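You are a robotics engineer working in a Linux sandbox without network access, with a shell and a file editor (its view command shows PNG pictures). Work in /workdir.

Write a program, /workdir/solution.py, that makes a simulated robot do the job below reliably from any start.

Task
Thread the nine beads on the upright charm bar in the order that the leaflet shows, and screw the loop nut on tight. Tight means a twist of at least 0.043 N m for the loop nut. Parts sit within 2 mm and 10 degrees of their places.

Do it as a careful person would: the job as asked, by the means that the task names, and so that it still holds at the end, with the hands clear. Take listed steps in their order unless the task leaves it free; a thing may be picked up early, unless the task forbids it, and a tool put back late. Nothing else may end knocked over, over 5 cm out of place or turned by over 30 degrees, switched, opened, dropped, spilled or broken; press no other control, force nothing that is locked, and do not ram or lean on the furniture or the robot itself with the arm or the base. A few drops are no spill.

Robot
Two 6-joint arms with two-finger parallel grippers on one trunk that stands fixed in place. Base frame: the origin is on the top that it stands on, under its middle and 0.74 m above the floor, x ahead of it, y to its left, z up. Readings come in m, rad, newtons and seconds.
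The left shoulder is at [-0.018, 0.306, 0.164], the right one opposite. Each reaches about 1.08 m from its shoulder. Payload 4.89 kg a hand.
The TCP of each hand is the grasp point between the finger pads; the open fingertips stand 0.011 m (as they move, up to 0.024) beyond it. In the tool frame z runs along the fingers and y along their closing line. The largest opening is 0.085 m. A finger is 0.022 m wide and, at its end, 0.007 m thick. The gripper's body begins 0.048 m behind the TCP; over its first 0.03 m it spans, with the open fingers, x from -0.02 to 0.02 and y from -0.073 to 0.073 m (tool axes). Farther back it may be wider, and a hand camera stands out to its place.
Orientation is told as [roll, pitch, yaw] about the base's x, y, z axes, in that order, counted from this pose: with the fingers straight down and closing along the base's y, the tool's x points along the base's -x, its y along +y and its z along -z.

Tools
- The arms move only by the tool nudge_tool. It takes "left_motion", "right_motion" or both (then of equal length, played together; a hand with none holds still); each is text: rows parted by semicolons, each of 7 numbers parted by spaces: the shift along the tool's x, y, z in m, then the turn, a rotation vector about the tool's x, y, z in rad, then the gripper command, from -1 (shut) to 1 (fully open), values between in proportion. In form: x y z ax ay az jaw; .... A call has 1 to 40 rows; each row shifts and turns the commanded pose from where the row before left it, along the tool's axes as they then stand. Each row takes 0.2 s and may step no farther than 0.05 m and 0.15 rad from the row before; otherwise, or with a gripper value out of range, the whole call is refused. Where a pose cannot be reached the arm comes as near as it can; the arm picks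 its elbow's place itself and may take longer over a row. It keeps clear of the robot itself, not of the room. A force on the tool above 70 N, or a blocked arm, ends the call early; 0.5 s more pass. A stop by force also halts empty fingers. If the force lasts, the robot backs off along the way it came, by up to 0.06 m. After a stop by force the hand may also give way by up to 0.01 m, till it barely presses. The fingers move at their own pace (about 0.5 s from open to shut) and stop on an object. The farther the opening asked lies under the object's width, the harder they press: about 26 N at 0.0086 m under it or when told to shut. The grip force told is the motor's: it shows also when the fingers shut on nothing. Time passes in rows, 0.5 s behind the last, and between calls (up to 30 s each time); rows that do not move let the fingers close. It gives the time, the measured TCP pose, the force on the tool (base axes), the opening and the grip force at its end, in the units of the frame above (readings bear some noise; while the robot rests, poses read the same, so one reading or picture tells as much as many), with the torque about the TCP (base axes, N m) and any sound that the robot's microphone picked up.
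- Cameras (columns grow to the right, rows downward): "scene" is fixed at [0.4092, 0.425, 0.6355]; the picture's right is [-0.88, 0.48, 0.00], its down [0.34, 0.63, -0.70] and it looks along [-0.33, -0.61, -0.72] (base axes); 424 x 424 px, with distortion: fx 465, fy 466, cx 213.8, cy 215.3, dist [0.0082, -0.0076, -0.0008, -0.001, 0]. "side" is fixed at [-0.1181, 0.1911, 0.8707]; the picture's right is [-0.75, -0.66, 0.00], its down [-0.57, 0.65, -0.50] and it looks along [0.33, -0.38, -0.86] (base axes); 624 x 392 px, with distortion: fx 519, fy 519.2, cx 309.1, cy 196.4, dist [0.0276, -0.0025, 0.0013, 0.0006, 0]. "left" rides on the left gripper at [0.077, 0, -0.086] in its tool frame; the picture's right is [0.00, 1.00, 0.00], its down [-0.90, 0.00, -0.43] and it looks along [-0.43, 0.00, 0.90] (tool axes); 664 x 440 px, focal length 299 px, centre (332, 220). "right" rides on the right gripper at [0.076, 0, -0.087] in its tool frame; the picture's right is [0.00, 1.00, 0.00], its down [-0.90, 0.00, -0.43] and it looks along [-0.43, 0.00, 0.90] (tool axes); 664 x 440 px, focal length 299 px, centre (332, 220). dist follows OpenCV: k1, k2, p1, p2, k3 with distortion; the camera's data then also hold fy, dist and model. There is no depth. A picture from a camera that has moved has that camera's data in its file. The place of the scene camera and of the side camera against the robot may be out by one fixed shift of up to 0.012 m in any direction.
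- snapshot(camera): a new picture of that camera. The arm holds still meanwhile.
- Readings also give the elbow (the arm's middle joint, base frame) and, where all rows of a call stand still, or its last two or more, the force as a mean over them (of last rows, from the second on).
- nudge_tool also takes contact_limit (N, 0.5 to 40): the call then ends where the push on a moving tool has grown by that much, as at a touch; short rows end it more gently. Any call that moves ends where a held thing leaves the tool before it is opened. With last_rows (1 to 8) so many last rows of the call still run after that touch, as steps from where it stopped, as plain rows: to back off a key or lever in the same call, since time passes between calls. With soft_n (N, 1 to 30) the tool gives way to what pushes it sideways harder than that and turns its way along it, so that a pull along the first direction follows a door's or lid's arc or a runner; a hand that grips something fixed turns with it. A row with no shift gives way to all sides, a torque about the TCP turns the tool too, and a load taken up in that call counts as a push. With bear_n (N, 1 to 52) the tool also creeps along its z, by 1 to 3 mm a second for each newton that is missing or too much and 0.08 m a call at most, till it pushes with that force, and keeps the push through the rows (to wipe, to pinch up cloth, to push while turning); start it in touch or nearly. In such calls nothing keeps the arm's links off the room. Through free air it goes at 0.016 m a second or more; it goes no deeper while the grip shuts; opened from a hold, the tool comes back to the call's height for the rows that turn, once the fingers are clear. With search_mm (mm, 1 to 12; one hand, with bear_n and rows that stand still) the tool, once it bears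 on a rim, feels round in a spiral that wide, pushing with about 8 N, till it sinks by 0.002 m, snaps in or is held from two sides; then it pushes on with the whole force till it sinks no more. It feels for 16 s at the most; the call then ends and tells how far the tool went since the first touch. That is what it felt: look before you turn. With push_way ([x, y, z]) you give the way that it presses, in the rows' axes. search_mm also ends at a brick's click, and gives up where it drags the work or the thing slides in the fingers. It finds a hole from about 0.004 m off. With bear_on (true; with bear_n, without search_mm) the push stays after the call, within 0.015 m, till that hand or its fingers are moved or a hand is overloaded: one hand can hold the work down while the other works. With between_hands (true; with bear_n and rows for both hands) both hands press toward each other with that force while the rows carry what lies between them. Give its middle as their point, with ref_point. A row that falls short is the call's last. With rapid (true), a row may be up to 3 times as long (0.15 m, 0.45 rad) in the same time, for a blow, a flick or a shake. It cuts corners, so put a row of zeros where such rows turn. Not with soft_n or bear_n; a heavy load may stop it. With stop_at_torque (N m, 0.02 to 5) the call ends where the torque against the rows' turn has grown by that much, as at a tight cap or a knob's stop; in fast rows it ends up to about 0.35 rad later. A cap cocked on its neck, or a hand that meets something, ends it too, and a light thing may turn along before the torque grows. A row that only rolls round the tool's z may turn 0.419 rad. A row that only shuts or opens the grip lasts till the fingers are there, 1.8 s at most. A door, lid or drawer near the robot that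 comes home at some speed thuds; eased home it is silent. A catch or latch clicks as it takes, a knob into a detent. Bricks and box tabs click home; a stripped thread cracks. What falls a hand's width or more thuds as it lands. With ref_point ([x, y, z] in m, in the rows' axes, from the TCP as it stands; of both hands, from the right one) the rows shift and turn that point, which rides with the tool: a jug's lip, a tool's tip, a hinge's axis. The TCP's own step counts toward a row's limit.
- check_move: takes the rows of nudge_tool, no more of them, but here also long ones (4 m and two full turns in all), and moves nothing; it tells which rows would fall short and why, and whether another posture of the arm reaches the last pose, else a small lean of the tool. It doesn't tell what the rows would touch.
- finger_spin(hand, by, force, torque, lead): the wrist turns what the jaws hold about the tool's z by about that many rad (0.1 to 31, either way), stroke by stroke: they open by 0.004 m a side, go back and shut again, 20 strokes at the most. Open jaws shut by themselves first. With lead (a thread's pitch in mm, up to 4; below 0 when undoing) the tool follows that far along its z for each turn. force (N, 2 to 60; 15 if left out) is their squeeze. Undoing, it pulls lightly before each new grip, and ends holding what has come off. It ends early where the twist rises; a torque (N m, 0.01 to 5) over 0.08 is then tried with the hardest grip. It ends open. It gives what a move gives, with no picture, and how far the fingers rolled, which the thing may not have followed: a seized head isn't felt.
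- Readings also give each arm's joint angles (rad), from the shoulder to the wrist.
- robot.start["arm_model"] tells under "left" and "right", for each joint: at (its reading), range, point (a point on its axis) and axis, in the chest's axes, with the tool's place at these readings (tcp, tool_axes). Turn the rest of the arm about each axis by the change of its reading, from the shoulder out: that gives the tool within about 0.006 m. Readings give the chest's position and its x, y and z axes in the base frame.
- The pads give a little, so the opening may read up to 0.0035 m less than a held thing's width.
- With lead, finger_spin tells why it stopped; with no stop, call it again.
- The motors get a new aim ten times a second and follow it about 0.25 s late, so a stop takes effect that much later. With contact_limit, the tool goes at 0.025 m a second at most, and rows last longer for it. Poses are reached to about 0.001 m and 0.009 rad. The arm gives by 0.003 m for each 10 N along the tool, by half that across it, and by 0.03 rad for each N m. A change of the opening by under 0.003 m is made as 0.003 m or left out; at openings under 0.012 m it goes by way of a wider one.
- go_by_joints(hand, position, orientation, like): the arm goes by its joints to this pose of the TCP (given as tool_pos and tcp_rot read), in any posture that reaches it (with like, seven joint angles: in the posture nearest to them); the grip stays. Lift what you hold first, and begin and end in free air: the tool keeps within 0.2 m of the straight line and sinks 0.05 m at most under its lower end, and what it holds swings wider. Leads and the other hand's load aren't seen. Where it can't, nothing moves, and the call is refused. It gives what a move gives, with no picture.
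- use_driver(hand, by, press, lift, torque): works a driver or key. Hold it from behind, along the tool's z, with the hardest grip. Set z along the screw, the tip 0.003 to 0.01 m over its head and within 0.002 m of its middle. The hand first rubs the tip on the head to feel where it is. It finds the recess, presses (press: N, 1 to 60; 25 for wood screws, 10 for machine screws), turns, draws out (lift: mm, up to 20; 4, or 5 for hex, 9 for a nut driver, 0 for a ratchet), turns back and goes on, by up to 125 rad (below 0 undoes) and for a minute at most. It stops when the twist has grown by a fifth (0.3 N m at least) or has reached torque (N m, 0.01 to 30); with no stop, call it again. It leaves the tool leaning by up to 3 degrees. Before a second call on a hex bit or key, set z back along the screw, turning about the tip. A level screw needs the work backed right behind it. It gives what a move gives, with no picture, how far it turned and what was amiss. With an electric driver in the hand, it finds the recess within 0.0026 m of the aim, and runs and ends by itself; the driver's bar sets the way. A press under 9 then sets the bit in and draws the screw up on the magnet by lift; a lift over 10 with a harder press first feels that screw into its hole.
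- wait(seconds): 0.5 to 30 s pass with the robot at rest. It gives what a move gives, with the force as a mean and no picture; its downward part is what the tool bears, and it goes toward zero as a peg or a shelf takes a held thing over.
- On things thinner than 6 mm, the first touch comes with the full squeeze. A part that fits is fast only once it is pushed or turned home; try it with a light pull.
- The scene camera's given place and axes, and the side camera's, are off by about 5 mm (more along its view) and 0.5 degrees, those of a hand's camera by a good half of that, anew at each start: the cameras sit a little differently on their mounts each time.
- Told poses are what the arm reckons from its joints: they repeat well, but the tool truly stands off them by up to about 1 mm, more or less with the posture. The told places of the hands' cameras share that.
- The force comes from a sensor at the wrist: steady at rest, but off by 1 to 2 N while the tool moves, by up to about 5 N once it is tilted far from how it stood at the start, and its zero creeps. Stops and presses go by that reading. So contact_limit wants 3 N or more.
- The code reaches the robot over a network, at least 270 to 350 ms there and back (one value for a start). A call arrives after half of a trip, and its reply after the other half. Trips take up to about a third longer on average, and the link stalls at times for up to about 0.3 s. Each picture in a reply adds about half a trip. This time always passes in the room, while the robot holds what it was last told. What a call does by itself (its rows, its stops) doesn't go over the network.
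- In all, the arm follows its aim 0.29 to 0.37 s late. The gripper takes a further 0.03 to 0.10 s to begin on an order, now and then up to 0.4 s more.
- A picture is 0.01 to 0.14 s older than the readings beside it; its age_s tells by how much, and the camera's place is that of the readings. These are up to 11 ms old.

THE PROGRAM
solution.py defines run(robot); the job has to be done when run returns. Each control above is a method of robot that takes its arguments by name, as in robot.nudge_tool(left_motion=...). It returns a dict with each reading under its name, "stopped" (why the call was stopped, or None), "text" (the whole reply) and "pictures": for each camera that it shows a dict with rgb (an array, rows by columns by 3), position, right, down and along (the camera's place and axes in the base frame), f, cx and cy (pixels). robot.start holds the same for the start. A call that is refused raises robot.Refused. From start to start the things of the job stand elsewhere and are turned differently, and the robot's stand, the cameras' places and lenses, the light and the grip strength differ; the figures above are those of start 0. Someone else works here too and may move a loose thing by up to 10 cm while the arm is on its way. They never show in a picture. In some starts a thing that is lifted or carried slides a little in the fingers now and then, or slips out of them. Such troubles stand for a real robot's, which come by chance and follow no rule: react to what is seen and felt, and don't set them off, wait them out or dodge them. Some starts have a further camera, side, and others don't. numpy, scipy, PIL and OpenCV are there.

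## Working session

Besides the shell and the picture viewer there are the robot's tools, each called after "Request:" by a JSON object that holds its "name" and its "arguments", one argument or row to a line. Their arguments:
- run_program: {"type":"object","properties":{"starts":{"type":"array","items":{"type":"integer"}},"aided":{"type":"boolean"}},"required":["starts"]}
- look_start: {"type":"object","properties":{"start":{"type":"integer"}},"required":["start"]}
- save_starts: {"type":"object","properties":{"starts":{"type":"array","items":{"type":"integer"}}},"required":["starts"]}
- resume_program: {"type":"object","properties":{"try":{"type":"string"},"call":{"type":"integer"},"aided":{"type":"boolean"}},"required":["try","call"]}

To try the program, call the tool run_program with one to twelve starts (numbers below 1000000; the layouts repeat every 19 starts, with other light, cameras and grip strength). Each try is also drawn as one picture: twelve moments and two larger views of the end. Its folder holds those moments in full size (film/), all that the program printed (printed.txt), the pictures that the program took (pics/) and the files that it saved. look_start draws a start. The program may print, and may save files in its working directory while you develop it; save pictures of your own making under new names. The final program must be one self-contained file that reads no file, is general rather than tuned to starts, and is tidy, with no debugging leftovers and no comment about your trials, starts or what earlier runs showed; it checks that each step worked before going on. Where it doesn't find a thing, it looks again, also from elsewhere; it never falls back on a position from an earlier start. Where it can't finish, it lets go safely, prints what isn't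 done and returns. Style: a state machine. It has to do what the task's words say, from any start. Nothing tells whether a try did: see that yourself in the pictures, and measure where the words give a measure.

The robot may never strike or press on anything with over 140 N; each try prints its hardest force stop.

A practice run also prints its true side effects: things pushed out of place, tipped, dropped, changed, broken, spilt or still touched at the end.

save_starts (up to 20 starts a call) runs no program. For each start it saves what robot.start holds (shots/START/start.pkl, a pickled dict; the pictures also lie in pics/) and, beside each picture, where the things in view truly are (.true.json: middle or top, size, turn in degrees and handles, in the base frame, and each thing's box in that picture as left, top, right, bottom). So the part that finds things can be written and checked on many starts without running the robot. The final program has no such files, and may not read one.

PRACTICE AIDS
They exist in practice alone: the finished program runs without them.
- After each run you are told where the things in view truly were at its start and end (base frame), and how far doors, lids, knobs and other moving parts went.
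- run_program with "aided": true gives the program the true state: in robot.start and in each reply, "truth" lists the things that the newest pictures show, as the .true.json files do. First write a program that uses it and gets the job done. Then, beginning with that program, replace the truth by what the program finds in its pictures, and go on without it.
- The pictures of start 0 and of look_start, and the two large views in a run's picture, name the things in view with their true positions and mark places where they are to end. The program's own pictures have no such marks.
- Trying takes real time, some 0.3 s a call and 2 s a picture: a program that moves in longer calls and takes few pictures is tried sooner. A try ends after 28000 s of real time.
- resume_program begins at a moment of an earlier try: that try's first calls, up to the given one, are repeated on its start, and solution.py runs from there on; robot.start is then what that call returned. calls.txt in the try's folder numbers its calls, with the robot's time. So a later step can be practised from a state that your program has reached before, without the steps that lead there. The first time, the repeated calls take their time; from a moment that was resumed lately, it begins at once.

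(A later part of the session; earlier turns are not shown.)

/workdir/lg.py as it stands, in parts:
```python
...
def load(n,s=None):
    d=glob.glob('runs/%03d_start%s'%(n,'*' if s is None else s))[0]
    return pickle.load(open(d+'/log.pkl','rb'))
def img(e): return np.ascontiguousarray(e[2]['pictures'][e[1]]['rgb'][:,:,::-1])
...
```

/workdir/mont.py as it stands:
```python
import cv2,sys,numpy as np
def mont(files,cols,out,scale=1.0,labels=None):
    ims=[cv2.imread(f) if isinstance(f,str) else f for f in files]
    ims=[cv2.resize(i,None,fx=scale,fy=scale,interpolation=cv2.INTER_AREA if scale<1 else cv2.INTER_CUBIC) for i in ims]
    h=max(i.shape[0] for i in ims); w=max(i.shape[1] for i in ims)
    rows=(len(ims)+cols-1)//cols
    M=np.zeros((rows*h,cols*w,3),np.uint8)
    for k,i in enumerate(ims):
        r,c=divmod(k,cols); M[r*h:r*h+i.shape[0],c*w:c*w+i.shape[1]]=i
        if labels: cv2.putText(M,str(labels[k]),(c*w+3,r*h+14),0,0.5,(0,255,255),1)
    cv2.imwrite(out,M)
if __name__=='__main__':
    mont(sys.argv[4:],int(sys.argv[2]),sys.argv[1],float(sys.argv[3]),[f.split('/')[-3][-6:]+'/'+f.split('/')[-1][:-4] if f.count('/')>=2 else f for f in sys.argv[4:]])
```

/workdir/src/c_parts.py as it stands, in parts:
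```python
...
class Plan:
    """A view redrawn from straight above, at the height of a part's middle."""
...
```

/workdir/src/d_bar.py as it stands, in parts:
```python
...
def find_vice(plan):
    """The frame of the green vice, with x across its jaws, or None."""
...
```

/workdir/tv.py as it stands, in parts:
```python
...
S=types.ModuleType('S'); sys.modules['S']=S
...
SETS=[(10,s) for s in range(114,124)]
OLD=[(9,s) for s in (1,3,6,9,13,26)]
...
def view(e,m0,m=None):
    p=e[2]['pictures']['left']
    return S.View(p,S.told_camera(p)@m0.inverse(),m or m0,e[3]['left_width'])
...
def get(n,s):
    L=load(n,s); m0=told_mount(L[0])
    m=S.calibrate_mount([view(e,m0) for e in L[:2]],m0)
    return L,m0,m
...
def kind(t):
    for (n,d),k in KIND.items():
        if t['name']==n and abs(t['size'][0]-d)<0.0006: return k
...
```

```bash
cd /workdir && cat src/b_leaflet.py src/d_bar.py
```

```text
# --------------------------------------------------------------------------- the leaflet

LEAFLET_SLOPE = np.radians(60)
LEAFLET_HALF_WIDTH = 0.21
COLUMN_LINES = -0.2005 + 0.0802 * np.arange(6)
ROW_LINES = 0.0135 + 0.0873 * np.arange(4)
HUES = {"red": 357, "gold": 42, "green": 115, "teal": 180, "purple": 265}


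def on_leaflet(poses, across, up):
    """Points of the sheet in the base frame. A pose is x, y and yaw of the middle of its lower edge."""
    x, y, yaw = np.moveaxis(np.asarray(poses)[..., None], -2, 0)
    ahead = np.asarray(up) * np.cos(LEAFLET_SLOPE)
    return np.stack(np.broadcast_arrays(x + ahead * np.cos(yaw) + across * np.sin(yaw),
                                        y + ahead * np.sin(yaw) - across * np.cos(yaw),
                                        np.asarray(up) * np.sin(LEAFLET_SLOPE)), -1)


def find_leaflet(view):
    """The pose at which the ruled grid of the leaflet matches the picture's thin dark lines, or None."""
    shade = np.log(view.grey + 12)
    lines = []
    for axis, (across, up) in enumerate((np.meshgrid(np.linspace(-0.19, 0.19, 12), ROW_LINES),
                                         np.meshgrid(COLUMN_LINES, np.linspace(0.11, 0.24, 7)))):
        smooth = ndimage.gaussian_filter(shade, np.roll([0.8, 2.5], axis))
        ridge = np.minimum(np.roll(smooth, 3, axis), np.roll(smooth, -3, axis)) - smooth
        lines.append((np.clip(ridge / 0.05, 0, 1) * view.clear_mask, across.ravel(), up.ravel()))

    def match(poses, slack):
        return sum(sample(cv2.dilate(ridge, np.ones((slack, slack), np.uint8)),
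                          view.project(on_leaflet(poses, across, up))).mean(-1) for ridge, across, up in lines) / 2

    def lattice(*spans):
        return np.stack(np.meshgrid(*spans), -1).reshape(-1, 3)

    spots = lattice(np.arange(0.32, 0.6, 0.006), np.arange(-0.42, 0.2, 0.006), [0.0])
    yaws = np.arange(-0.42, 0.43, 0.03)
    poses = np.concatenate([spots + [0, 0, yaw] for yaw in yaws])
    scores = np.concatenate([match(spots + [0, 0, yaw], 7) for yaw in yaws])
    nearby = lattice(*[np.linspace(-1, 1, 7)] * 3) * [0.006, 0.006, 0.024]
    poses = np.concatenate([pose + nearby for pose in poses[np.argsort(-scores)[:20]]])
    poses = poses[match(poses, 3).argmax()] + nearby / 2
    pose = poses[match(poses, 1).argmax()]
    find_leaflet.info = match(pose, 3)
    return pose if match(pose, 3) > 0.6 else None


def colour_name(colour):
    """The name of a colour that is given against a neutral ground of brightness one."""
    hue, saturation, value = cv2.cvtColor(np.float32([[colour]]), cv2.COLOR_RGB2HSV)[0, 0]
    if saturation > 0.36:
        return min(HUES, key=lambda name: abs((hue - HUES[name] + 180) % 360 - 180))
    return "black" if value < 0.5 else "pale"


def read_order(view, pose):
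    """The beads of steps 2 to 10, from the picture of the part in each step's corner. None if one is hidden."""
    order = []
    read_order.info = []
    across, up = (span.ravel() for span in np.meshgrid(np.linspace(-0.004, 0.004, 7), np.linspace(-0.003, 0.001, 5)))
    for cell in range(1, 10):
        right, top = COLUMN_LINES[cell % 5 + 1], ROW_LINES[3 - cell // 5]
        icon = view.project(on_leaflet(pose, right - 0.011 + across, top - 0.009 + up))
        paper = view.project(on_leaflet(pose, right - 0.012 + across, top - 0.035 + up))
        if sample(view.clear_mask, icon).mean() < 0.9:
            return None
        colour = np.median(sample(view.rgb, icon), 0) / np.median(sample(view.rgb, paper), 0)
        read_order.info.append(colour)
        name = colour_name(colour)
        order.append(name if name != "pale" else "silver" if colour[2] > 0.96 * colour[0] else "ivory")
    return order
# --------------------------------------------------------------------------- the bar

COLLAR_TOP, TIP_HEIGHT = 0.071, 0.175
GLINT_HEIGHT = 0.1693  # where the line of sight to the glint on the thread crosses the bar's axis


def occupied_bands(points, step):
    """How widely points spread over bands along the two axes: least where their edges are square to them."""
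    return sum(np.sqrt(np.bincount(((row - row.min()) / (2 * step)).astype(int))).sum() for row in points.T)


def find_vice(plan):
    """The frame of the green vice, with x across its jaws, or None."""
    hue, saturation, _ = cv2.split(cv2.cvtColor((plan.rgb / plan.commonest).astype(np.float32), cv2.COLOR_RGB2HSV))
    green = (abs(hue - 128) < 30) & (saturation > 0.2) & plan.seen
    green = ndimage.binary_closing(ndimage.binary_opening(green), iterations=3)
    labels, count = ndimage.label(green)
    for label in np.argsort(-np.bincount(labels.ravel(), minlength=count + 1)[1:]) + 1:
        points = plan.places[labels == label]
        if len(points) * plan.step ** 2 < 0.0015:
            break
        turn = min((about_z(yaw) for yaw in np.radians(np.arange(-45, 45))),
                   key=lambda axes: occupied_bands(points @ axes[:2, :2], plan.step))
        local = points @ turn[:2, :2]
        low, high = np.percentile(local, [1, 99], axis=0)
        if (high - low).max() < 0.13 and (high - low).min() > 0.045:
            return Frame(np.append(turn[:2, :2] @ (low + high) / 2, 0.0), turn)
    return None


def find_tip(view, guess, reach):
    """The bar's tip within reach of a guess, from the bright streak on its thread, or None."""
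    glint = np.append(guess[:2], GLINT_HEIGHT)
    centre = view.project(glint)
    radius = reach * view.focal / np.linalg.norm(glint - view.camera.origin)
    light = (view.grey / 255) ** 2.2
    response = ndimage.gaussian_filter(light, (2.0, 1.1)) - ndimage.gaussian_filter(light, (3.5, 3.0))
    pixels = centre + grid(radius + 4, 0.2)[:, :2]
    values = sample(response, pixels)
    peak = np.where(np.linalg.norm(pixels - centre, axis=1) <= radius, values, -1).argmax()
    weights = np.maximum(values - 0.5 * values[peak], 0) * (np.linalg.norm(pixels - pixels[peak], axis=1) < 4)
    if values[peak] < 0.35 * np.median(light):
        return None
    return np.append(view.at_height(weights @ pixels / weights.sum(), GLINT_HEIGHT)[:2], TIP_HEIGHT)
```

```bash
cd /workdir && cat src/c_parts.py
```

```text
# --------------------------------------------------------------------------- the parts

LOOP_RADIUS, LOOP_HEIGHT, LOOP_WIRE = 0.0054, 0.006, 0.0018
RIBS = 16


def colour_of(kind):
    return "pale" if kind in ("silver", "ivory", "nut") else kind


def outline_of(view, points, count=48):
    """Pixels round the silhouette of a convex body, and their outward normals."""
    pixels = view.project(points)
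    normals = ring(1.0, count)[:, :2]
    return pixels[(pixels @ normals.T).argmax(0)], normals


@dataclass
class Fit:
    """Where a part's model sits best in a picture, and how well."""
    pose: Frame
    score: float
    hollow: float = 0.0


def fit_bead(view, kind, pose, shifts):
    """Slide a bead's outline and bore over the picture by the given shifts."""
    diameter, height = SIZES[kind]
    face = ring(diameter / 2 - 0.0007) + UP * height / 2
    waist = ring(diameter / 2) + UP * height / 4
    body = face if kind == "silver" else np.vstack([face, waist, -waist, -face])
    places, normals = outline_of(view, pose.to_outer(body))
    bore, land = (view.project(pose.to_outer(ring(radius, 12) + UP * height / 2)) for radius in (0.0016, 0.0042))
    moves = (view.project(pose.origin + shifts) - view.project(pose.origin))[:, None]
    image = view.smooth_log
    clear = sample(view.clear_mask, places + moves) > 0.99
    steps = sample(image, places + moves + normals) - sample(image, places + moves - normals)
    edges = (np.sqrt(np.linalg.norm(steps, axis=-1) + 0.02) * clear).sum(1) / np.maximum(clear.sum(1), 12)
    hollow = sample(image, land + moves).mean((1, 2)) - sample(image, bore + moves).mean((1, 2))
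    best = (edges + 0.3 * hollow).argmax()
    return Fit(Frame(pose.origin + shifts[best], pose.axes), edges[best], hollow[best])


def fit_nut(view, pose, shifts):
    """Slide and turn the nut's loop over the picture: its wire shows as streaks that run along it."""
    shade = np.log(view.grey + 12)
    slope = np.dstack([ndimage.gaussian_filter(shade, 0.7, order) for order in ((0, 1), (1, 0))])
    moves = (view.project(pose.origin + shifts) - view.project(pose.origin))[:, None, None]
    scale = view.focal / np.linalg.norm(pose.origin - view.camera.origin)
    fits = []
    for turn in np.radians(np.arange(0, 180, 3)):
        turned = Frame(pose.origin, pose.axes @ about_z(turn))
        wire = view.project(turned.to_outer(ring(LOOP_RADIUS, 32)[:, [0, 2, 1]] + UP * LOOP_HEIGHT))
        along = np.roll(wire, -1, 0) - np.roll(wire, 1, 0)
        lengths = np.linalg.norm(along, axis=1) + 1e-9
        along /= lengths[:, None]
        across = along[:, ::-1] * [1, -1]
        slopes = sample(slope, wire + across * (np.linspace(-1, 1, 5) * LOOP_WIRE * scale)[:, None, None] + moves)
        streaks = np.sqrt(abs((slopes * across).sum(-1)) + 0.005) - np.sqrt(abs((slopes * along).sum(-1)) + 0.005)
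        scores = streaks.mean(1) @ lengths / (4 * np.pi * LOOP_RADIUS * scale)
        fits.append(Fit(Frame(pose.origin + shifts[scores.argmax()], turned.axes), scores.max()))
    return max(fits, key=lambda fit: fit.score)


def fit_part(view, kind, pose, shifts):
    return fit_nut(view, pose, shifts) if kind == "nut" else fit_bead(view, kind, pose, shifts)


def face_colour(view, kind, pose):
    face = np.vstack([ring(0.0045), ring(0.0055)]) + UP * SIZES[kind][1] / 2
    return np.median(sample(view.rgb, view.project(pose.to_outer(face))), 0)


def standing(kind, place, floor=TRAY_FLOOR):
    return Frame(np.array([place[0], place[1], floor + SIZES[kind][1] / 2]), np.eye(3))


def identify(view, colour, place, table):
    """Which part stands upright near that place, and its pose. (None, None) for anything else."""
    kind = "silver" if colour == "pale" else colour
    if kind not in SIZES:
        return None, None
    fit = fit_bead(view, kind, standing(kind, place), grid(0.006, 0.0004))
    if kind == "silver" and fit.hollow > 0.4 and fit.score > 0.6:
        red, _, blue = face_colour(view, kind, fit.pose) / table
        rim = sample(view.smooth_log, view.project(fit.pose.to_outer(ring(0.0074, 128) + UP * 0.004))).mean(1)
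        ribbing = abs(np.fft.rfft(rim)[RIBS]) / 64
        if np.log(blue / red) + min(ribbing, 0.06) < -0.035:
            kind, fit = "ivory", fit_bead(view, "ivory", standing("ivory", place), grid(0.006, 0.0004))
    elif kind == "silver":
        fit = fit_nut(view, standing("nut", place), grid(0.004, 0.0005))
        return ("nut", fit.pose) if fit.score > 0.05 else (None, None)
    return (kind, fit.pose) if fit.hollow > 0.4 and fit.score > 0.42 else (None, None)


class Plan:
    """A view redrawn from straight above, at the height of a part's middle."""
    HEIGHT = 0.012

    def __init__(self, view, low, high, blockers=()):
        self.step = (view.camera.origin[2] - self.HEIGHT) / view.focal
        self.low = np.array(low, float)
        x, y = np.meshgrid(np.arange(low[0], high[0], self.step), np.arange(low[1], high[1], self.step))
        self.places = np.stack([x, y], -1)
        pixels = view.project(np.stack([x, y, np.full_like(x, self.HEIGHT)], -1))
        clear = view.clear_mask.copy()
        for corners in blockers:
            cv2.fillConvexPoly(clear, cv2.convexHull(view.project(corners).round().astype(np.int32)), 0.0)
        self.seen = sample(clear, pixels) > 0.99
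        self.rgb = sample(blur(view.rgb, 0.6), pixels)
        self.commonest = np.median(self.rgb[self.seen] if self.seen.any() else self.rgb[0], 0)
        filled = np.where(self.seen[..., None], self.rgb, self.commonest).astype(np.uint8)
        self.ground = blur(cv2.medianBlur(filled, int(0.024 / self.step) * 2 + 1).astype(np.float32), 2)
        self.relative = np.where(self.seen[..., None], (self.rgb + 6) / (self.ground + 6), 1).astype(np.float32)
        self.clutter = np.linalg.norm(np.log(blur(self.relative, 0.001 / self.step)), axis=-1)

    def at(self, image, places):
        return sample(image, (np.asarray(places)[..., :2] - self.low) / self.step)

    def shows(self, place):
        """Whether a part at that place would be in full view."""
        around = np.asarray(place)[:2] + ring(0.012, 8)[:, :2]
        inside = ((around > self.low) & (around < self.places[-1, -1])).all()
        return inside and self.at(self.seen.astype(np.float32), around).min() > 0.99

    def blobs(self):
        """Round patches about as wide as a bead: the colour's name, the place and the strength of each."""
        hue, saturation, value = cv2.split(cv2.cvtColor(self.relative, cv2.COLOR_RGB2HSV))
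        coloured = np.clip((saturation - 0.22) / 0.15, 0, 1) * np.clip((value - 0.35) / 0.15, 0, 1)
        evidence = {name: coloured * (abs((hue - angle + 180) % 360 - 180) < 24) for name, angle in HUES.items()}
        evidence["black"] = np.clip((0.8 - value) / 0.25, 0, 1) * (1 - coloured)
        evidence["pale"] = np.clip((value - 1.05) / 0.3, 0, 1) * (1 - coloured)
        found = []
        for name, patch in evidence.items():
            sigma = (0.007 if name == "red" else 0.005) / self.step
            xx, xy, yy = (ndimage.gaussian_filter(patch, sigma, order) for order in ((0, 2), (1, 1), (2, 0)))
            roundness = -((xx + yy) / 2 + np.hypot((xx - yy) / 2, xy)) * sigma ** 2
            peaks = (roundness == ndimage.maximum_filter(roundness, int(3 * sigma))) & (roundness > 0.1) & self.seen
            found += [(name, place, strength) for place, strength in zip(self.places[peaks], roundness[peaks])]
        kept = []
        for blob in sorted(found, key=lambda blob: (blob[0] not in HUES, -blob[2])):
            if all(np.linalg.norm(blob[1] - other[1]) > 0.0135 for other in kept):
                kept.append(blob)
        return kept
```

```bash
cd /workdir && cat dev/base.py dev/common.py dev/e7.py; cat tv.py; cat t7.py
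```

```text
import numpy as np, cv2, pickle, time
from scipy.spatial.transform import Rotation as Rot
R0=np.diag([-1.,1,-1])
def rpy2R(r): return Rot.from_euler('xyz',r).as_matrix()@R0
class Arm:
    def __init__(s,robot,side,box):
        s.r=robot; s.side=side; s.box=box; s.jaw=1.0
    @property
    def last(s): return s.box[0]
    @property
    def p(s): return np.array(s.last[s.side+'_tool_pos'])
    @property
    def R(s): return rpy2R(s.last[s.side+'_tcp_rot'])
    def rows(s,p,R=None,jaw=None,step=0.04,astep=0.14,p0=None,Rs=None):
        p0=s.p if p0 is None else p0; Rs=s.R if Rs is None else Rs
        R=Rs if R is None else R
        if jaw is not None: s.jaw=jaw
        d=np.array(p)-p0; rv=Rot.from_matrix(Rs.T@R).as_rotvec()
        n=max(1,int(np.ceil(max(np.linalg.norm(d)/step,np.linalg.norm(rv)/astep))))
        out=[]
        for i in range(n):
            Ri=Rs@Rot.from_rotvec(rv*i/n).as_matrix()
            out.append([*(Ri.T@d/n),*(rv/n),s.jaw])
        return out
    def send(s,rows,**k):
        t=';'.join(' '.join('%.6f'%v for v in r) for r in rows)
        s.box[0]=s.r.nudge_tool(**{s.side+'_motion':t},**k)
        return s.last
    def go(s,p,R=None,jaw=None,step=0.04,astep=0.14,**k):
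        rows=s.rows(p,R,jaw,step,astep)
        while rows:
            r=s.send(rows[:40],**k); rows=rows[40:]
            if r['stopped']: break
        if r["stopped"] and "as much as was asked" not in r["stopped"] or "out of reach" in r["text"]: print("GO",np.round(p,4),s.p,extra(r))
        return r
LOG=[]
def snap(robot,box,cam,tag=''):
    r=robot.snapshot(camera=cam)
    LOG.append((tag,cam,r,box[0])); return r['pictures'][cam]
def dump(name='log.pkl'):
    pickle.dump(LOG,open(name,'wb'))
def park(robot,box):
    L=Arm(robot,'left',box); R=Arm(robot,'right',box)
    c=np.array([0.06,-0.42]); 
    R.go([*R.p[:2],0.42])
    d=R.p[:2]-c; a0=np.arctan2(d[1],d[0]); r0=np.linalg.norm(d); a1=-2.3
    rows=[]; p=R.p; Rr=R.R
    n=int(abs(a1-a0)/0.07)+1
    for i in range(1,n+1):
        a=a0+(a1-a0)*i/n; r=r0+(0.5-r0)*i/n
        q=np.array([c[0]+r*np.cos(a),c[1]+r*np.sin(a),0.42]); Q=rpy2R([0,0,a-a0])
        rows+=R.rows(q,Q,p0=p,Rs=Rr,step=0.049); p=q; Rr=Q
    r=R.send(rows)
    L.go([*L.p[:2],0.38])
def J(w): return w/0.0425-1
def txt(rows): return ';'.join(' '.join('%.6f'%v for v in r) for r in rows)
KIND={('ribbed bead',0.016):'silver',('barrel bead',0.015):'black',('barrel bead',0.017):'teal',('ring bead',0.017):'gold',('drum bead',0.022):'red',('loop nut',0.014):'nut'}
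DIM=dict(silver=(.016,.008),black=(.015,.013),teal=(.017,.012),gold=(.017,.008),red=(.022,.016),nut=(.014,.026))
def kind(t):
    for (n,d),k in KIND.items():
        if t['name']==n and abs(t['size'][0]-d)<0.0006: return k
def pose(yaw,lean): return Rot.from_euler('z',yaw).as_matrix()@rpy2R([0,lean,0])
def extra(r): return [l for l in r['text'].split('\n') if not l.startswith(('left_','right','chest','clock','left joints'))]
def run(robot):
  try: run2(robot)
  finally: dump()
def run2(robot):
    box=[robot.start]; L=Arm(robot,'left',box); R=Arm(robot,'right',box)
    park(robot,box)
    V=pose(0,0)
    def look(tag):
        snap(robot,box,'left',tag); return LOG[-1][2].get('truth')
    def over():
        L.go([*L.p[:2],max(L.p[2],0.23)])
        L.go([0.27,-0.07,0.30],pose(0,0.3)); return look('over')
    def path(*ws,**k):
        rows=[];p=L.p;Q=L.R
        for q,Q2 in ws:
            rows+=L.rows(q,Q2,p0=p,Rs=Q); p=np.array(q);Q=Q2
        r=L.send(rows[:40],**k)
        if rows[40:] and not r['stopped']: r=L.send(rows[40:],**k)
        if extra(r): print('path',L.p,extra(r))
    L.go([0.27,-0.07,0.38],pose(0,0.3));T0=over()
    bar=[t for t in T0 if t['name']=='charm bar'][0]; tip=np.array(bar['centre'][:2]); print(bar)
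    L.go([tip[0],-0.1,0.35],pose(0,-0.3)); look('leaflet')
    L.go([*tip,0.22],V); look('cal')
    for y in (1.2,-1.2):
        L.go([*tip,0.21],pose(y,0)); look('cal')
    stack=0.071; order=['silver','black','gold','teal','red','teal','gold','black','silver','nut']
    things=[t for t in T0 if kind(t)]
    L.jaw=J(0.036); off_t=np.zeros(2)
    for k in order:
      for attempt in range(3):
        c=[t for t in things if kind(t)==k and t['centre'][2]<0.03]
        if not c or attempt: 
            things=[t for t in over() if kind(t)]; c=[t for t in things if kind(t)==k and t['centre'][2]<0.03]
        if not c: print('NONE',k); return
        things.remove(c[0])
        b=c[0]['centre']; print('=====',k,b,c[0]['tilt'],c[0]['yaw'],L.last['clock'])
        if c[0]['tilt']>20 and c[0]['tilt']<160: 
            path(([*L.p[:2],0.23],V),([b[0],b[1],0.23],V),([b[0],b[1],0.08],V)); look('lying'); return
        found=None
        for lean in (0,-0.15,0.15,-0.3,0.3):
            for yaw in (0,0.6,-0.6,1.2,-1.2,-1.8,-2.4):
                Q=pose(yaw,lean); cam=np.array([b[0],b[1],0.03])+Q@[0.077,0,-0.086]
                if np.linalg.norm(cam[:2]-tip)<0.06: continue
                rows=L.rows([b[0],b[1],0.23],Q,step=1,astep=1)+L.rows([b[0],b[1],0.02],Q,p0=np.array([b[0],b[1],0.23]),Rs=Q,step=0.07)
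                r=robot.check_move(left_motion=txt(rows))
                if 'short' not in r['text']: found=(yaw,lean); break
            if found: break
        print('grasp',found)
        if not found: return
        Q=pose(*found); off=-Q[:,2]*0.02; L.jaw=J(0.036)
        path(([*L.p[:2],0.225],L.R),(np.array([b[0],b[1],0.205])+off,Q),(np.array([b[0],b[1],0.05])+off,Q)); T=look('pre '+k)
        c=[t for t in T if kind(t)==k and t['centre'][2]<0.03]
        c.sort(key=lambda t:np.linalg.norm(np.array(t['centre'])-b))
        if not c or np.linalg.norm(np.array(c[0]['centre'])-b)>0.002: print('MOVED',b,c); continue
        byaw=c[0]['yaw']
        L.go(np.array([b[0],b[1],0.013])+off,Q)
        L.go(np.array([b[0],b[1],-0.002])+off,Q,contact_limit=3,step=0.002)
        zf=L.p[2]
        L.go(L.p+[0,0,0.002],Q); look('at '+k)
        L.go(L.p,Q,jaw=J(DIM[k][0]-0.01))
        print('HELD',L.last['left_width'],L.last['left_grasp_force'],[(t['centre']-L.p).round(4).tolist() for t in L.last['truth'] if kind(t)==k])
        if L.last['left_width']<DIM[k][0]-0.005: print('MISSED'); continue
        dz=L.p[2]-0.004-b[2]+DIM[k][1]/2+0.004
        yaw=0
        if k=='nut': yaw=(found[0]+np.radians(bar['yaw']-byaw)+np.pi/2)%np.pi-np.pi/2
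        Q2=pose(yaw,found[1]); off=-Q2[:,2]*0.02
        path(([*L.p[:2],0.225],Q),([tip[0]+off[0],tip[1]+off[1],0.2+dz],Q2)); Q=Q2; T=look('above '+k)
        print('INHAND',L.last['left_width'],L.last['left_grasp_force'],[((t['centre']-L.p).round(4).tolist(),t['tilt'],t['yaw']) for t in T if kind(t)==k],[(t['centre'],t['tilt']) for t in T if t['name']=='charm bar'])
        if L.last['left_width']<DIM[k][0]-0.005: print('LOST'); continue
        tip=np.array([t for t in T if t['name']=='charm bar'][0]['centre'][:2])
        ok=False
        for d in [off_t,(0,0),(0,-2),(0,2),(2,0),(-2,0),(0,-3.5),(0,3.5),(2,2),(2,-2),(-2,2),(-2,-2)]:
            q=tip+np.array(d)*1e-3+off[:2]
            L.go([*q,0.18+dz],Q)
            r=L.go([*q,0.168+dz],Q,contact_limit=3,step=0.002)
            print('TRY',d,L.p[2]-dz,r['stopped'] is not None)
            if k=='nut':
                L.go(L.p+[0,0,0.005],Q,step=0.002)
                z=[t['foot_top_z'] for t in L.last['truth'] if t['name']=='charm bar']; print('bar z',z)
                if z[0][0]>0.014: L.go(L.p-[0,0,0.008],Q,contact_limit=3,step=0.002); ok=True; break
            elif not r['stopped'] or L.p[2]<0.173+dz: ok=True; break
        if not ok: print('NOT IN'); return
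        off_t=d
        if k!='nut':
            L.go([*q,max(0.134,stack+dz-0.004)],Q,contact_limit=4,step=0.005); print('bottom at',L.p[2]-dz,'expected',stack)
            L.go(L.p+[0,0,0.0005],Q,jaw=J(0.036))
            stack+=DIM[k][1]
            L.go([*L.p[:2],0.215],Q); T=look('after '+k)
        else:
            for i in range(3):
                r=robot.finger_spin(hand='left',by=31,force=20,torque=0.06,lead=0.7); box[0]=r
                print('SPIN',L.p,r['left_tcp_rot'],r['left_wrist_force'],r['left_wrist_torque'],r['left_width'],r['clock'],extra(r))
                if r['stopped']: break
            L.jaw=J(0.036); L.go([*L.p[:2],0.235]); T=look('end');print([t for t in T if kind(t)=='nut' or t['name']=='charm bar'])
        break
import sys,glob,pickle,types,os,time
import numpy as np, cv2
from lg import load,mont
S=types.ModuleType('S'); sys.modules['S']=S
exec(compile('\n\n'.join(open(f).read() for f in sorted(glob.glob('/workdir/src/[a-y]*.py'))),'SRC','exec'),S.__dict__)
SETS=[(10,s) for s in range(114,124)]
OLD=[(9,s) for s in (1,3,6,9,13,26)]
def told_mount(e): return S.told_tool(e[3],'left').inverse()@S.told_camera(e[2]['pictures']['left'])
def view(e,m0,m=None):
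    p=e[2]['pictures']['left']
    return S.View(p,S.told_camera(p)@m0.inverse(),m or m0,e[3]['left_width'])
_c={}
def get(n,s):
    L=load(n,s); m0=told_mount(L[0])
    m=S.calibrate_mount([view(e,m0) for e in L[:2]],m0)
    return L,m0,m
KIND={('ribbed bead',0.016):'silver',('barrel bead',0.015):'black',('barrel bead',0.017):'teal',('ring bead',0.017):'gold',('drum bead',0.022):'red',('loop nut',0.014):'nut',('spare bead',0.015):'ivory',('spare bead',0.017):'purple'}
def kind(t):
    for (n,d),k in KIND.items():
        if t['name']==n and abs(t['size'][0]-d)<0.0006: return k
def bgr(v): return np.ascontiguousarray(v.rgb[:,:,::-1]).astype(np.uint8)
np.set_printoptions(precision=2,suppress=True,linewidth=170)
from tv import *
from t5 import blockers
from collections import Counter
Cn=Counter()
for n,s in SETS+OLD:
    L,m0,m=get(n,s); bar=np.array([t for t in L[0][2]['truth'] if t['name']=='charm bar'][0]['centre'])
    v=view(L[0],m0,m); P=S.Plan(v,(0.04,-0.42),(0.44,0.3)); V=S.find_vice(P); bl=blockers(None,L)
    print(s,V and ((V.origin-bar)[:2]*1000,round(np.degrees(np.arctan2(V.axes[1,0],V.axes[0,0])))),end='; ')
    for e in L:
        if not e[0].startswith(('hover','pre','over')): continue
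        v=view(e,m0,m); c=v.tool.origin[:2]; Q=S.Plan(v,c-0.08,c+0.08,bl) if e[0]!='over' else S.Plan(v,(0.04,-0.42),(0.44,0.3),bl)
        T=[t for t in e[2]['truth'] if kind(t) or 'stone'==t['name'][-5:]]
        for nm,b,st in Q.blobs():
            if e[0]!='over' and np.linalg.norm(b-c)>(0.015 if 'stone' not in e[0] else 0.07) or not Q.shows(b): continue
            d=[np.linalg.norm(b-t['centre'][:2]) for t in T]+[1]; i=np.argmin(d)
            k=(kind(T[i]) or 'stone') if d[i]<0.012 else 'none'
            if e[0]=='over' and nm!='pale': continue
            Cn[(e[0][:3],k,S.identify(v,nm,b,P.commonest)[0])]+=1
print()
for k in sorted(Cn,key=str): print(*k,Cn[k],end=' | ')
```

```bash
cd /workdir && cat t5.py | head -30; cat lg.py; sed -i 's/(saturation > 0.2) \& plan.seen/(saturation > 0.11) \& plan.seen/' src/d_bar.py && python3 - <<'E'
from tv import *
for n,s in SETS+OLD:
    L,m0,m=get(n,s); bar=np.array([t for t in L[0][2]['truth'] if t['name']=='charm bar'][0]['centre'])
    v=view(L[0],m0,m); P=S.Plan(v,(0.04,-0.42),(0.44,0.3)); V=S.find_vice(P)
    print(s,V and ((V.origin-bar)[:2]*1000,round(np.degrees(np.arctan2(V.axes[1,0],V.axes[0,0])))), [round(t['yaw']) for t in L[0][2]['truth'] if t['name']=='charm bar'])
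print([ (t['name'],t['centre'],t['size'],t.get('yaw')) for t in L[0][2]['truth']])
E
```

```text
from tv import *
ims=[]; rows=[]
def blockers(T,L):
    T0=L[0][2]['truth']; bar=[t for t in T0 if t['name']=='charm bar'][0]['centre']
    lf=[t for e in L[:2] for t in e[2]['truth'] if t['name']=='charm leaflet'][0]; a=np.radians(lf['yaw']+90); p=[lf['centre'][0]-0.099*np.cos(a),lf['centre'][1]-0.099*np.sin(a),a]
    B=np.array([*bar[:2],0])
    return [B+np.vstack([S.ring(0.014,12),S.ring(0.008,12)+[0,0,0.18]]),B+np.array([(x,y,z) for x in(-.05,.05) for y in(-.038,.038) for z in(0,0.03)]),S.on_leaflet(p,np.array([-.215,.215,-.215,.215]),np.array([-0.005,-0.005,.15,.15]))]
if __name__=='__main__':
  from collections import defaultdict
  for n,s in SETS+OLD:
    L,m0,m=get(n,s); e=L[0]; v=view(e,m0,m); t0=time.time()
    P=S.Plan(v,(0.04,-0.42),(0.44,0.3),blockers(None,L)); B=P.blobs(); dt=time.time()-t0
    T=[t for t in e[2]['truth'] if kind(t)]; out={}; un=[]
    for (nm,b),sc in zip(B,P.info):
        d=[np.linalg.norm(b-t['centre'][:2]) for t in T]; i=np.argmin(d)
        if d[i]<0.01: out[i]='%s%s%.2f/%d'%(kind(T[i])[0],nm[0],sc%1,d[i]*1000)
        else: un.append('%s%.2f'%(nm[0],sc%1))
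    print(s,' '.join(sorted(out.values())),'miss',[kind(t) for i,t in enumerate(T) if i not in out],'|',' '.join(u for u in un if u[0] in 'bp'))
    im=P.rgb[:,:,::-1].astype(np.uint8).copy()
    for nm,b in B: cv2.circle(im,tuple(P.pixel(b).astype(int)),10,(0,0,255) if nm=='pale' else (255,255,0),1)
    ims.append(im)
  mont([ims[i] for i in (0,1,5,8)],4,'view/a.png')
import pickle,cv2,numpy as np,sys,glob
from mont import mont
def load(n,s=None):
    d=glob.glob('runs/%03d_start%s'%(n,'*' if s is None else s))[0]
    return pickle.load(open(d+'/log.pkl','rb'))
def img(e): return np.ascontiguousarray(e[2]['pictures'][e[1]]['rgb'][:,:,::-1])
def crops(n,pref,x,y,w,h,s,cols,out='view/a.png',st=None):
    Lg=load(n,st); es=[(i,e) for i,e in enumerate(Lg) if e[0].startswith(pref)]
    mont([cv2.resize(img(e)[y-h//2:y+h//2,x-w//2:x+w//2],None,fx=s,fy=s,interpolation=cv2.INTER_CUBIC) for i,e in es],cols,out,1,['%d %s'%(i,e[0]) for i,e in es])
114 (array([-0.09,  2.59]), 0) [-90]
115 (array([-2.16,  2.32]), 0) [-90]
116 (array([-0.55,  4.  ]), 0) [-90]
117 (array([-0.28,  2.18]), 0) [-90]
118 (array([-0.77,  3.15]), 0) [-90]
119 (array([1.44, 1.32]), 0) [-90]
120 (array([ 0.09, -0.04]), 0) [-90]
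121 (array([-0.5 ,  1.97]), 0) [-90]
122 (array([-1.94,  3.44]), 0) [-90]
123 (array([2.28, 0.84]), 0) [-90]
1 (array([-2.87,  3.63]), 0) [-90]
3 (array([-2.35,  1.27]), -1) [-90]
6 (array([0.21, 0.69]), 1) [-90]
9 (array([-2.6 ,  1.63]), 0) [-90]
13 (array([-3.55,  1.54]), 0) [-90]
26 (array([-2.33,  0.61]), 0) [-90]
[('ribbed bead', [0.305, 0.118, 0.008], [0.016, 0.016, 0.008], -79.0), ('barrel bead', [0.248, -0.207, 0.011], [0.015, 0.015, 0.013], -79.0), ('ring bead', [0.363, 0.08, 0.008], [0.017, 0.017, 0.008], -79.0), ('barrel bead', [0.288, -0.15, 0.01], [0.017, 0.017, 0.012], -79.0), ('drum bead', [0.255, 0.109, 0.012], [0.022, 0.022, 0.016], -79.0), ('barrel bead', [0.264, 0.062, 0.01], [0.017, 0.017, 0.012], -79.0), ('ring bead', [0.298, -0.197, 0.008], [0.017, 0.017, 0.008], -79.0), ('barrel bead', [0.337, -0.141, 0.011], [0.015, 0.015, 0.013], -79.0), ('ribbed bead', [0.347, -0.188, 0.008], [0.016, 0.016, 0.008], -79.0), ('loop nut', [0.239, -0.16, 0.017], [0.014, 0.014, 0.026], -54.0), ('charm bar', [0.26, -0.042, 0.094], [0.045, 0.012, 0.163], -90.0), ('bead tray', [0.293, -0.174, 0.005], [0.125, 0.175, 0.009], -79.0), ('spare bead', [0.313, 0.071, 0.01], [0.017, 0.017, 0.012], -79.0), ('bead tray', [0.309, 0.095, 0.005], [0.125, 0.175, 0.009], -79.0), ('charm leaflet', [0.545, -0.111, 0.133], [0.42, 0.193, 0.265], -93.0), ('spare bead', [0.354, 0.128, 0.011], [0.015, 0.015, 0.013], -79.0)]
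```

View /workdir/start0/pics/000_scene.png

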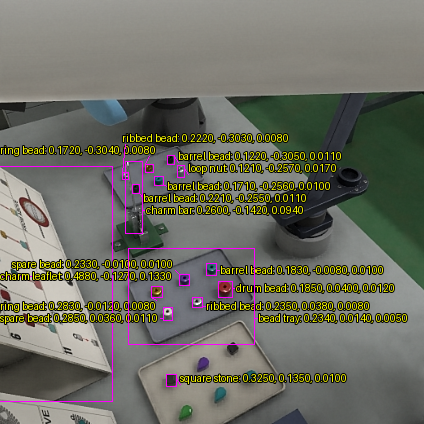

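```bash
cd /workdir && python3 - <<'E'
from tv import *
L=load(10,114); print([e[0] for e in L])
L9=load(9,3); print([e[0] for e in L9])
from lg import img
mont([img(L[0]),img(L[1]),img(L[4]),img(L9[-1])],2,'view/a.png')
print(L[0][3].keys()); print(L[0][3]['text'])
E
cat dev/e8.py
```

```text
['over', 'leaflet1', 'leaflet2', 'tip', 'tip', 'tip', 'hover gold', 'hover silver', 'pre silver', 'hover teal', 'hover black', 'pre black', 'hover gold', 'hover purple', 'hover teal', 'hover stone', 'hover ivory', 'pre ivory', 'hover silver', 'pre silver', 'hover red', 'hover stone']
['over', 'leaflet', 'cal', 'cal', 'cal', 'pre silver', 'at silver', 'above silver', 'after silver', 'pre black', 'at black', 'above black', 'after black', 'pre gold', 'at gold', 'above gold', 'after gold', 'pre teal', 'at teal', 'above teal', 'after teal', 'pre red', 'at red', 'above red', 'after red', 'pre teal', 'at teal', 'above teal', 'after teal', 'pre gold', 'at gold', 'above gold', 'after gold', 'pre black', 'at black', 'above black', 'after black', 'pre silver', 'at silver', 'above silver', 'after silver', 'pre nut', 'at nut', 'above nut', 'end']
dict_keys(['stopped', 'text', 'clock', 'left_tool_pos', 'left_tcp_rot', 'left_wrist_force', 'left_wrist_torque', 'left_width', 'left_grasp_force', 'left_joint angles', 'left_elbow', 'right_tool_pos', 'right_tcp_rot', 'right_wrist_force', 'right_wrist_torque', 'right_width', 'right_grasp_force', 'right_joint angles', 'right_elbow', "left joints allow a turn about the tool's z of", 'chest position', 'chest axes', 'truth', 'pictures'])
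clock: 10.2
left_tool_pos: [0.3104, -0.0801, 0.2992]
left_tcp_rot: [0.0, 0.3, -0.002]
left_wrist_force: [0.4, -0.7, 0.3]
left_wrist_torque: [0.08, 0.04, 0.0]
left_width: 0.0853
left_grasp_force: 0.0
left_joint angles: [0.771, 0.216, 0.0, 1.424, 1.421, 1.365, 0.747]
left_elbow: [0.1199, 0.3511, 0.5789]
right_tool_pos: [-0.273, -0.7931, 0.4198]
right_tcp_rot: [0.0, 0.005, -1.36]
right_wrist_force: [0.2, 0.3, 0.3]
right_wrist_torque: [-0.04, 0.03, -0.01]
right_width: 0.0853
right_grasp_force: 0.0
right_joint angles: [-2.569, -0.007, 0.0, 1.391, 1.382, 1.576, -1.21]
right_elbow: [0.0659, -0.4242, 0.5891]
left joints allow a turn about the tool's z of: [3.665, -2.269]
chest position: [-0.0001, -0.0001, 0.164]
chest axes: [[1.0, 0.0, 0.0], [0.0, 1.0, 0.0], [0.0, 0.0, 1.0]]
def run2(robot):
    box=[robot.start]; L=Arm(robot,'left',box); R=Arm(robot,'right',box)
    park(robot,box)
    V=pose(0,0)
    def look(tag):
        snap(robot,box,'left',tag); return LOG[-1][2].get('truth')
    def path(*ws,**k):
        rows=[];p=L.p;Q=L.R
        for q,Q2 in ws:
            rows+=L.rows(q,Q2,p0=p,Rs=Q); p=np.array(q);Q=Q2
        r=L.send(rows[:40],**k)
        if rows[40:] and not r['stopped']: r=L.send(rows[40:],**k)
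        if r['stopped'] or np.linalg.norm(L.p-q)>0.004: print('path',np.round(q,3),L.p,extra(r))
    path(([0.31,-0.08,0.38],pose(0,0.3)),([0.31,-0.08,0.30],pose(0,0.3))); T0=look('over')
    bar=[t for t in T0 if t['name']=='charm bar'][0]; tip=np.array(bar['centre'][:2])
    path(([0.32,-0.13,0.34],pose(0,-0.66))); T=look('leaflet1')
    lf=[t for t in T if t['name']=='charm leaflet'][0]; a=np.radians(lf['yaw']+90); n=np.array([np.cos(a),np.sin(a)])
    path(([*(np.array(lf['centre'][:2])-n*(0.0965+0.073)),0.306],pose(a,-0.72))); look('leaflet2')
    L.jaw=J(0.03)
    path(([*tip,0.3],V),([*tip,0.225],V)); look('tip')
    for y in (1.0,-1.0):
        path(([*tip,0.225],pose(y,0))); look('tip')
    things=[t for t in T0 if t['centre'][2]<0.03 and ('bead' in t['name'] or 'nut' in t['name']) and t['centre'][1]<0.25]
    things.sort(key=lambda t:t['centre'][1])
    stones=[dict(name='stone',centre=[0.28,0.22,0.01],size=[0.01,0.01,0.01])]
    prev=None
    for t in things+stones[:2]:
        b=np.array(t['centre'][:2]); k=kind(t) or ('ivory' if t['size'][0]==0.015 else 'purple' if t['size'][0]==0.017 else 'stone')
        if b[0]<0.15 and b[1]<-0.25: continue
        up=0.12 if prev is not None and np.sign(prev[1]-tip[1])==np.sign(b[1]-tip[1]) else 0.225
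        if prev is None: path(([*L.p[:2],0.225],V))
        path(([*L.p[:2],up],V),([*b,up],V),([*b,0.12],V)); look('hover '+k)
        if k in ('silver','nut','ivory','black'):
            path(([*b,0.07],V)); look('pre '+k)
        prev=b
    path(([*L.p[:2],0.25],V))
```

View /workdir/view/a.png

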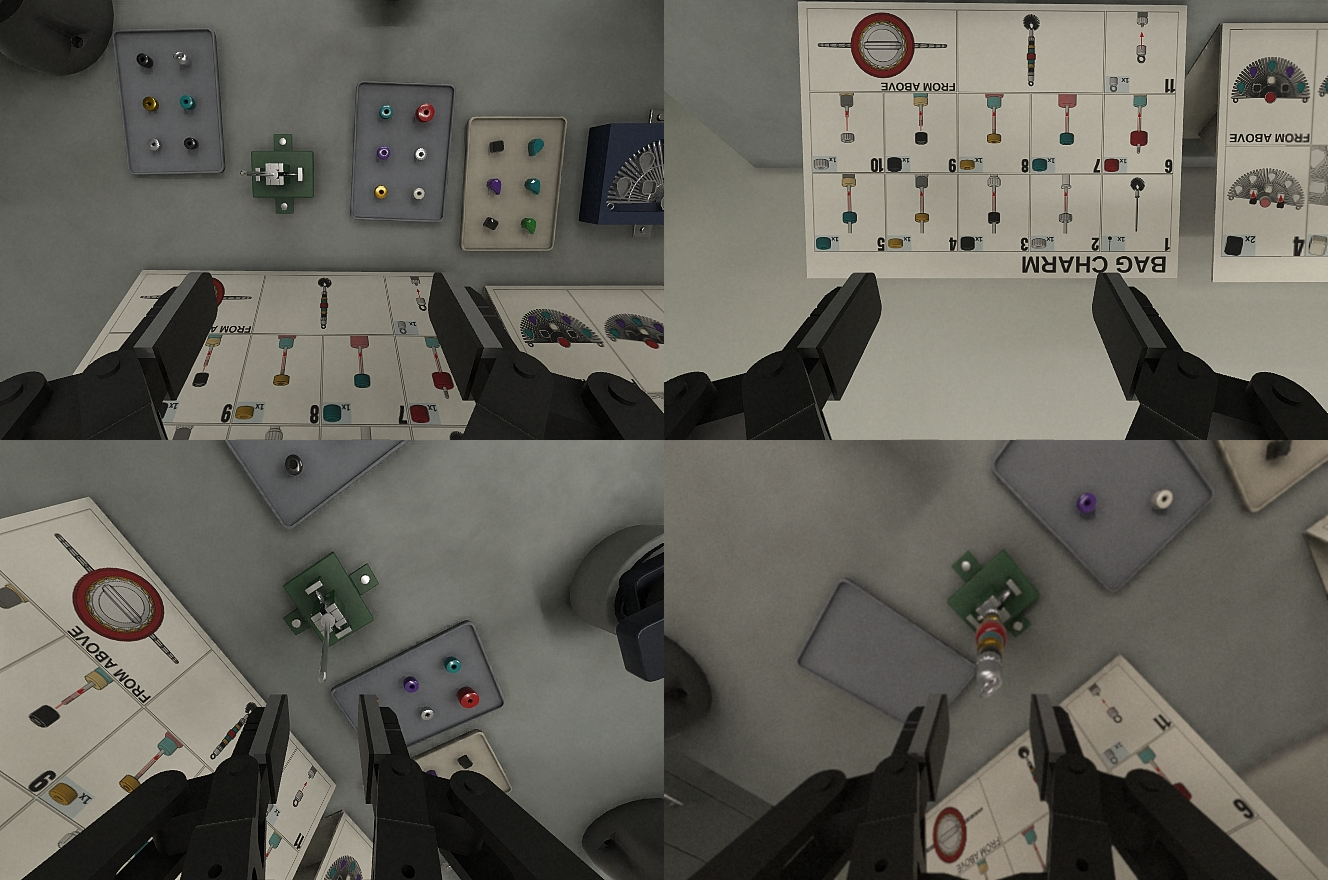

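```bash
cd /workdir && df -h . | tail -1; ls runs | tr '\n' ' '; ls runs/009_start3 runs/009_start3/film | tr '\n' ' '; ls runs/009_start3/pics | head -4; python3 - <<'E'
from tv import *
for s in (3,13):
    L=load(9,s)
    for e in L:
        b=[t for t in e[2]['truth'] if t['name']=='charm bar']
        if b and e[0].startswith(('over','cal','after','end','above nut')): print(e[0],e[3]['clock'],b[0]['centre'],b[0]['tilt'],b[0]['foot_top_z'],end=' | ')
    print(); print(b[0]); print([t for t in e[2]['truth'] if kind(t)=='nut'])
E
tail -12 runs/009_start3/printed.txt | cut -c1-600
```

```text
/dev/vda        252G  2.4G   79G   3% /
002_start0 003_start0 004_start0 005_start0 006_start0 007_start0 008_start0 009_start1 009_start13 009_start26 009_start3 009_start6 009_start9 010_start114 010_start115 010_start116 010_start117 010_start118 010_start119 010_start120 010_start121 010_start122 010_start123 runs/009_start3: calls.txt film film.png log.pkl pics printed.txt solution.py  runs/009_start3/film: 00_0s.png 01_22s.png 02_47s.png 03_67s.png 04_87s.png 05_112s.png 06_133s.png 07_166s.png 08_199s.png 09_237s.png 10_342s.png 11_437s.png 000_left.json
000_left.png
000_right.json
000_right.png
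over 17.3 [0.26, -0.042, 0.094] 1 [0.012, 0.176] | cal 22.4 [0.26, -0.042, 0.094] 1 [0.012, 0.176] | cal 26.0 [0.26, -0.042, 0.094] 1 [0.012, 0.176] | cal 31.3 [0.26, -0.042, 0.094] 1 [0.012, 0.176] | after silver 57.7 [0.26, -0.042, 0.094] 1 [0.012, 0.176] | after black 83.7 [0.26, -0.042, 0.094] 1 [0.011, 0.176] | after gold 107.9 [0.26, -0.042, 0.094] 1 [0.011, 0.176] | after teal 132.8 [0.26, -0.042, 0.094] 1 [0.011, 0.176] | after red 158.9 [0.26, -0.042, 0.094] 1 [0.011, 0.176] | after teal 184.1 [0.26, -0.042, 0.094] 1 [0.011, 0.176] | after gold 209.1 [0.26, -0.042, 0.094] 2 [0.011, 0.176] | after black 233.0 [0.26, -0.042, 0.094] 2 [0.011, 0.176] | after silver 257.0 [0.26, -0.042, 0.094] 2 [0.011, 0.176] | above nut 271.6 [0.26, -0.042, 0.094] 2 [0.011, 0.176] | end 436.0 [0.26, -0.042, 0.094] 2 [0.011, 0.176] | 
{'name': 'charm bar', 'centre': [0.26, -0.042, 0.094], 'size': [0.045, 0.012, 0.163], 'yaw': -90.0, 'tilt': 2, 'foot_top_z': [0.011, 0.176]}
[{'name': 'loop nut', 'centre': [0.26, -0.044, 0.183], 'size': [0.014, 0.014, 0.026], 'yaw': -91.0, 'tilt': 2, 'foot_top_z': [0.17, 0.196]}]
over 13.3 [0.31, -0.142, 0.094] 1 [0.012, 0.176] | cal 18.3 [0.31, -0.142, 0.094] 1 [0.012, 0.176] | cal 21.6 [0.31, -0.142, 0.094] 1 [0.012, 0.176] | cal 26.7 [0.31, -0.142, 0.094] 1 [0.012, 0.176] | after silver 51.5 [0.31, -0.142, 0.094] 1 [0.012, 0.176] | after black 76.5 [0.31, -0.142, 0.094] 1 [0.012, 0.176] | after gold 100.6 [0.31, -0.142, 0.094] 1 [0.011, 0.176] | after teal 125.5 [0.31, -0.142, 0.094] 1 [0.011, 0.176] | after red 150.2 [0.31, -0.142, 0.094] 1 [0.011, 0.176] | after teal 174.4 [0.31, -0.142, 0.094] 1 [0.011, 0.176] | after gold 199.3 [0.31, -0.142, 0.094] 1 [0.011, 0.176] | over 207.6 [0.31, -0.142, 0.094] 1 [0.011, 0.176] | after black 232.1 [0.31,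 -0.142, 0.094] 1 [0.011, 0.176] | after silver 255.3 [0.31, -0.142, 0.094] 1 [0.011, 0.176] | above nut 269.6 [0.31, -0.142, 0.094] 1 [0.011, 0.176] | end 425.5 [0.31, -0.142, 0.094] 1 [0.012, 0.176] | 
{'name': 'charm bar', 'centre': [0.31, -0.142, 0.094], 'size': [0.045, 0.012, 0.163], 'yaw': -88.0, 'tilt': 1, 'foot_top_z': [0.012, 0.176]}
[{'name': 'loop nut', 'centre': [0.31, -0.143, 0.183], 'size': [0.014, 0.014, 0.026], 'yaw': -87.0, 'tilt': 1, 'foot_top_z': [0.17, 0.196]}]
TRY [0. 0.] 0.1681 False
bottom at 0.1601 expected 0.161
===== nut [0.185, -0.171, 0.017] 0 -53.0 257.0
grasp (0, 0)
HELD 0.014 29.8 [[0.0009, -0.0006, -0.012]]
INHAND 0.014 30.3 [([0.0003, -0.0006, -0.0116], 2, -91.0)] [([0.26, -0.042, 0.094], 2)]
TRY [0. 0.] 0.1743 True
bar z [[0.017, 0.181]]
SPIN [ 0.2599 -0.043   0.1955] [-0.01, -0.016, 2.672] [0.0, 0.1, -0.9] [0.0, -0.01, 0.0] 0.0216 342.2 ['fingers rolled: 18.675', 'strokes: 7']
SPIN [ 0.2594 -0.0436  0.1927] [-0.019, -0.016, 2.679] [0.2, 0.4, -0.4] [-0.07, 0.03, 0.0] 0.0216 401.5 ['fingers rolled: 15.708', 'strokes: 6']
SPIN [ 0.2595 -0.0441  0.1925] [0.01, 0.012, -0.714] [-0.3, 0.0, -0.3] [-0.02, -0.03, 0.01] 0.0216 434.5 ['fingers rolled: 3.264', 'strokes: 4', 'stopped: the twist at the wrist rose to the torque asked for']
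[{'name': 'loop nut', 'centre': [0.26, -0.044, 0.183], 'size': [0.014, 0.014, 0.026], 'yaw': -91.0, 'tilt': 2, 'foot_top_z': [0.17, 0.196]}, {'name': 'charm bar', 'centre': [0.26, -0.042, 0.094], 'size': [0.045, 0.012, 0.163], 'yaw': -90.0, 'tilt': 2, 'foot_top_z': [0.011, 0.176]}]
```

```bash
cd /workdir && python3 - <<'E'
import cv2,glob
from mont import mont
f=sorted(glob.glob('runs/009_start3/film/*'))
ims=[cv2.imread(f[i]) for i in (2,5,9,10)]; print(ims[0].shape)
mont(ims,2,'view/a.png')
import pickle
st=pickle.load(open('shots/0/start.pkl','rb')); print(st['arm_model']['right']); print(st['pictures'].keys())
E
cat runs/009_start3/pics/001_left.json | head -c 600; ls runs/009_start3/pics | sed -n '7,12p'; head -5 runs/009_start3/calls.txt | cut -c1-200
```

```text
(400, 640, 3)
{'at': [-1.23709, -0.15603, 0.0, 1.66103, 1.5043, 1.57062, -1.23726], 'range': [[-2.96706, 2.96706], [-1.65806, 1.95477], [0.0, 0.0], [0.03491, 2.86234], [-1.15192, 4.76475], [-2.96706, 2.96706], [-3.05433, 3.05433]], 'point': [[0.06, -0.42, 0.0], [0.1904, -0.3748, 0.0], [0.1904, -0.3748, 0.0], [0.045, -0.3553, 0.4199], [0.1731, -0.7249, 0.4457], [0.2931, -0.6833, 0.4457], [0.3258, -0.7777, 0.3456]], 'axis': [[0.0, 0.0, 1.0], [0.9448, 0.3275, 0.0], [0.0, 0.0, 0.0], [0.9448, 0.3275, 0.0], [-0.9448, -0.3275, 0.0], [-0.3275, 0.9448, 0.0007], [-0.0001, 0.0008, -1.0]], 'slides': [False, False, False, False, False, False, False], 'tcp': [0.3258, -0.7776, 0.2035], 'tool_axes': [[-1.0, -0.0001, 0.0001], [-0.0001, 1.0, 0.0008], [-0.0001, 0.0008, -1.0]]}
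dict_keys(['scene', 'right', 'left', 'side'])
000_side.json
000_side.png
009_left.json
009_left.png
011_left.json
011_left.png
1 1.5 s nudge_tool
2 10.1 s nudge_tool
3 11.6 s nudge_tool
4 14.6 s nudge_tool
5 15.9 s nudge_toolcat: runs/009_start3/pics/001_left.json: No such file or directory
```

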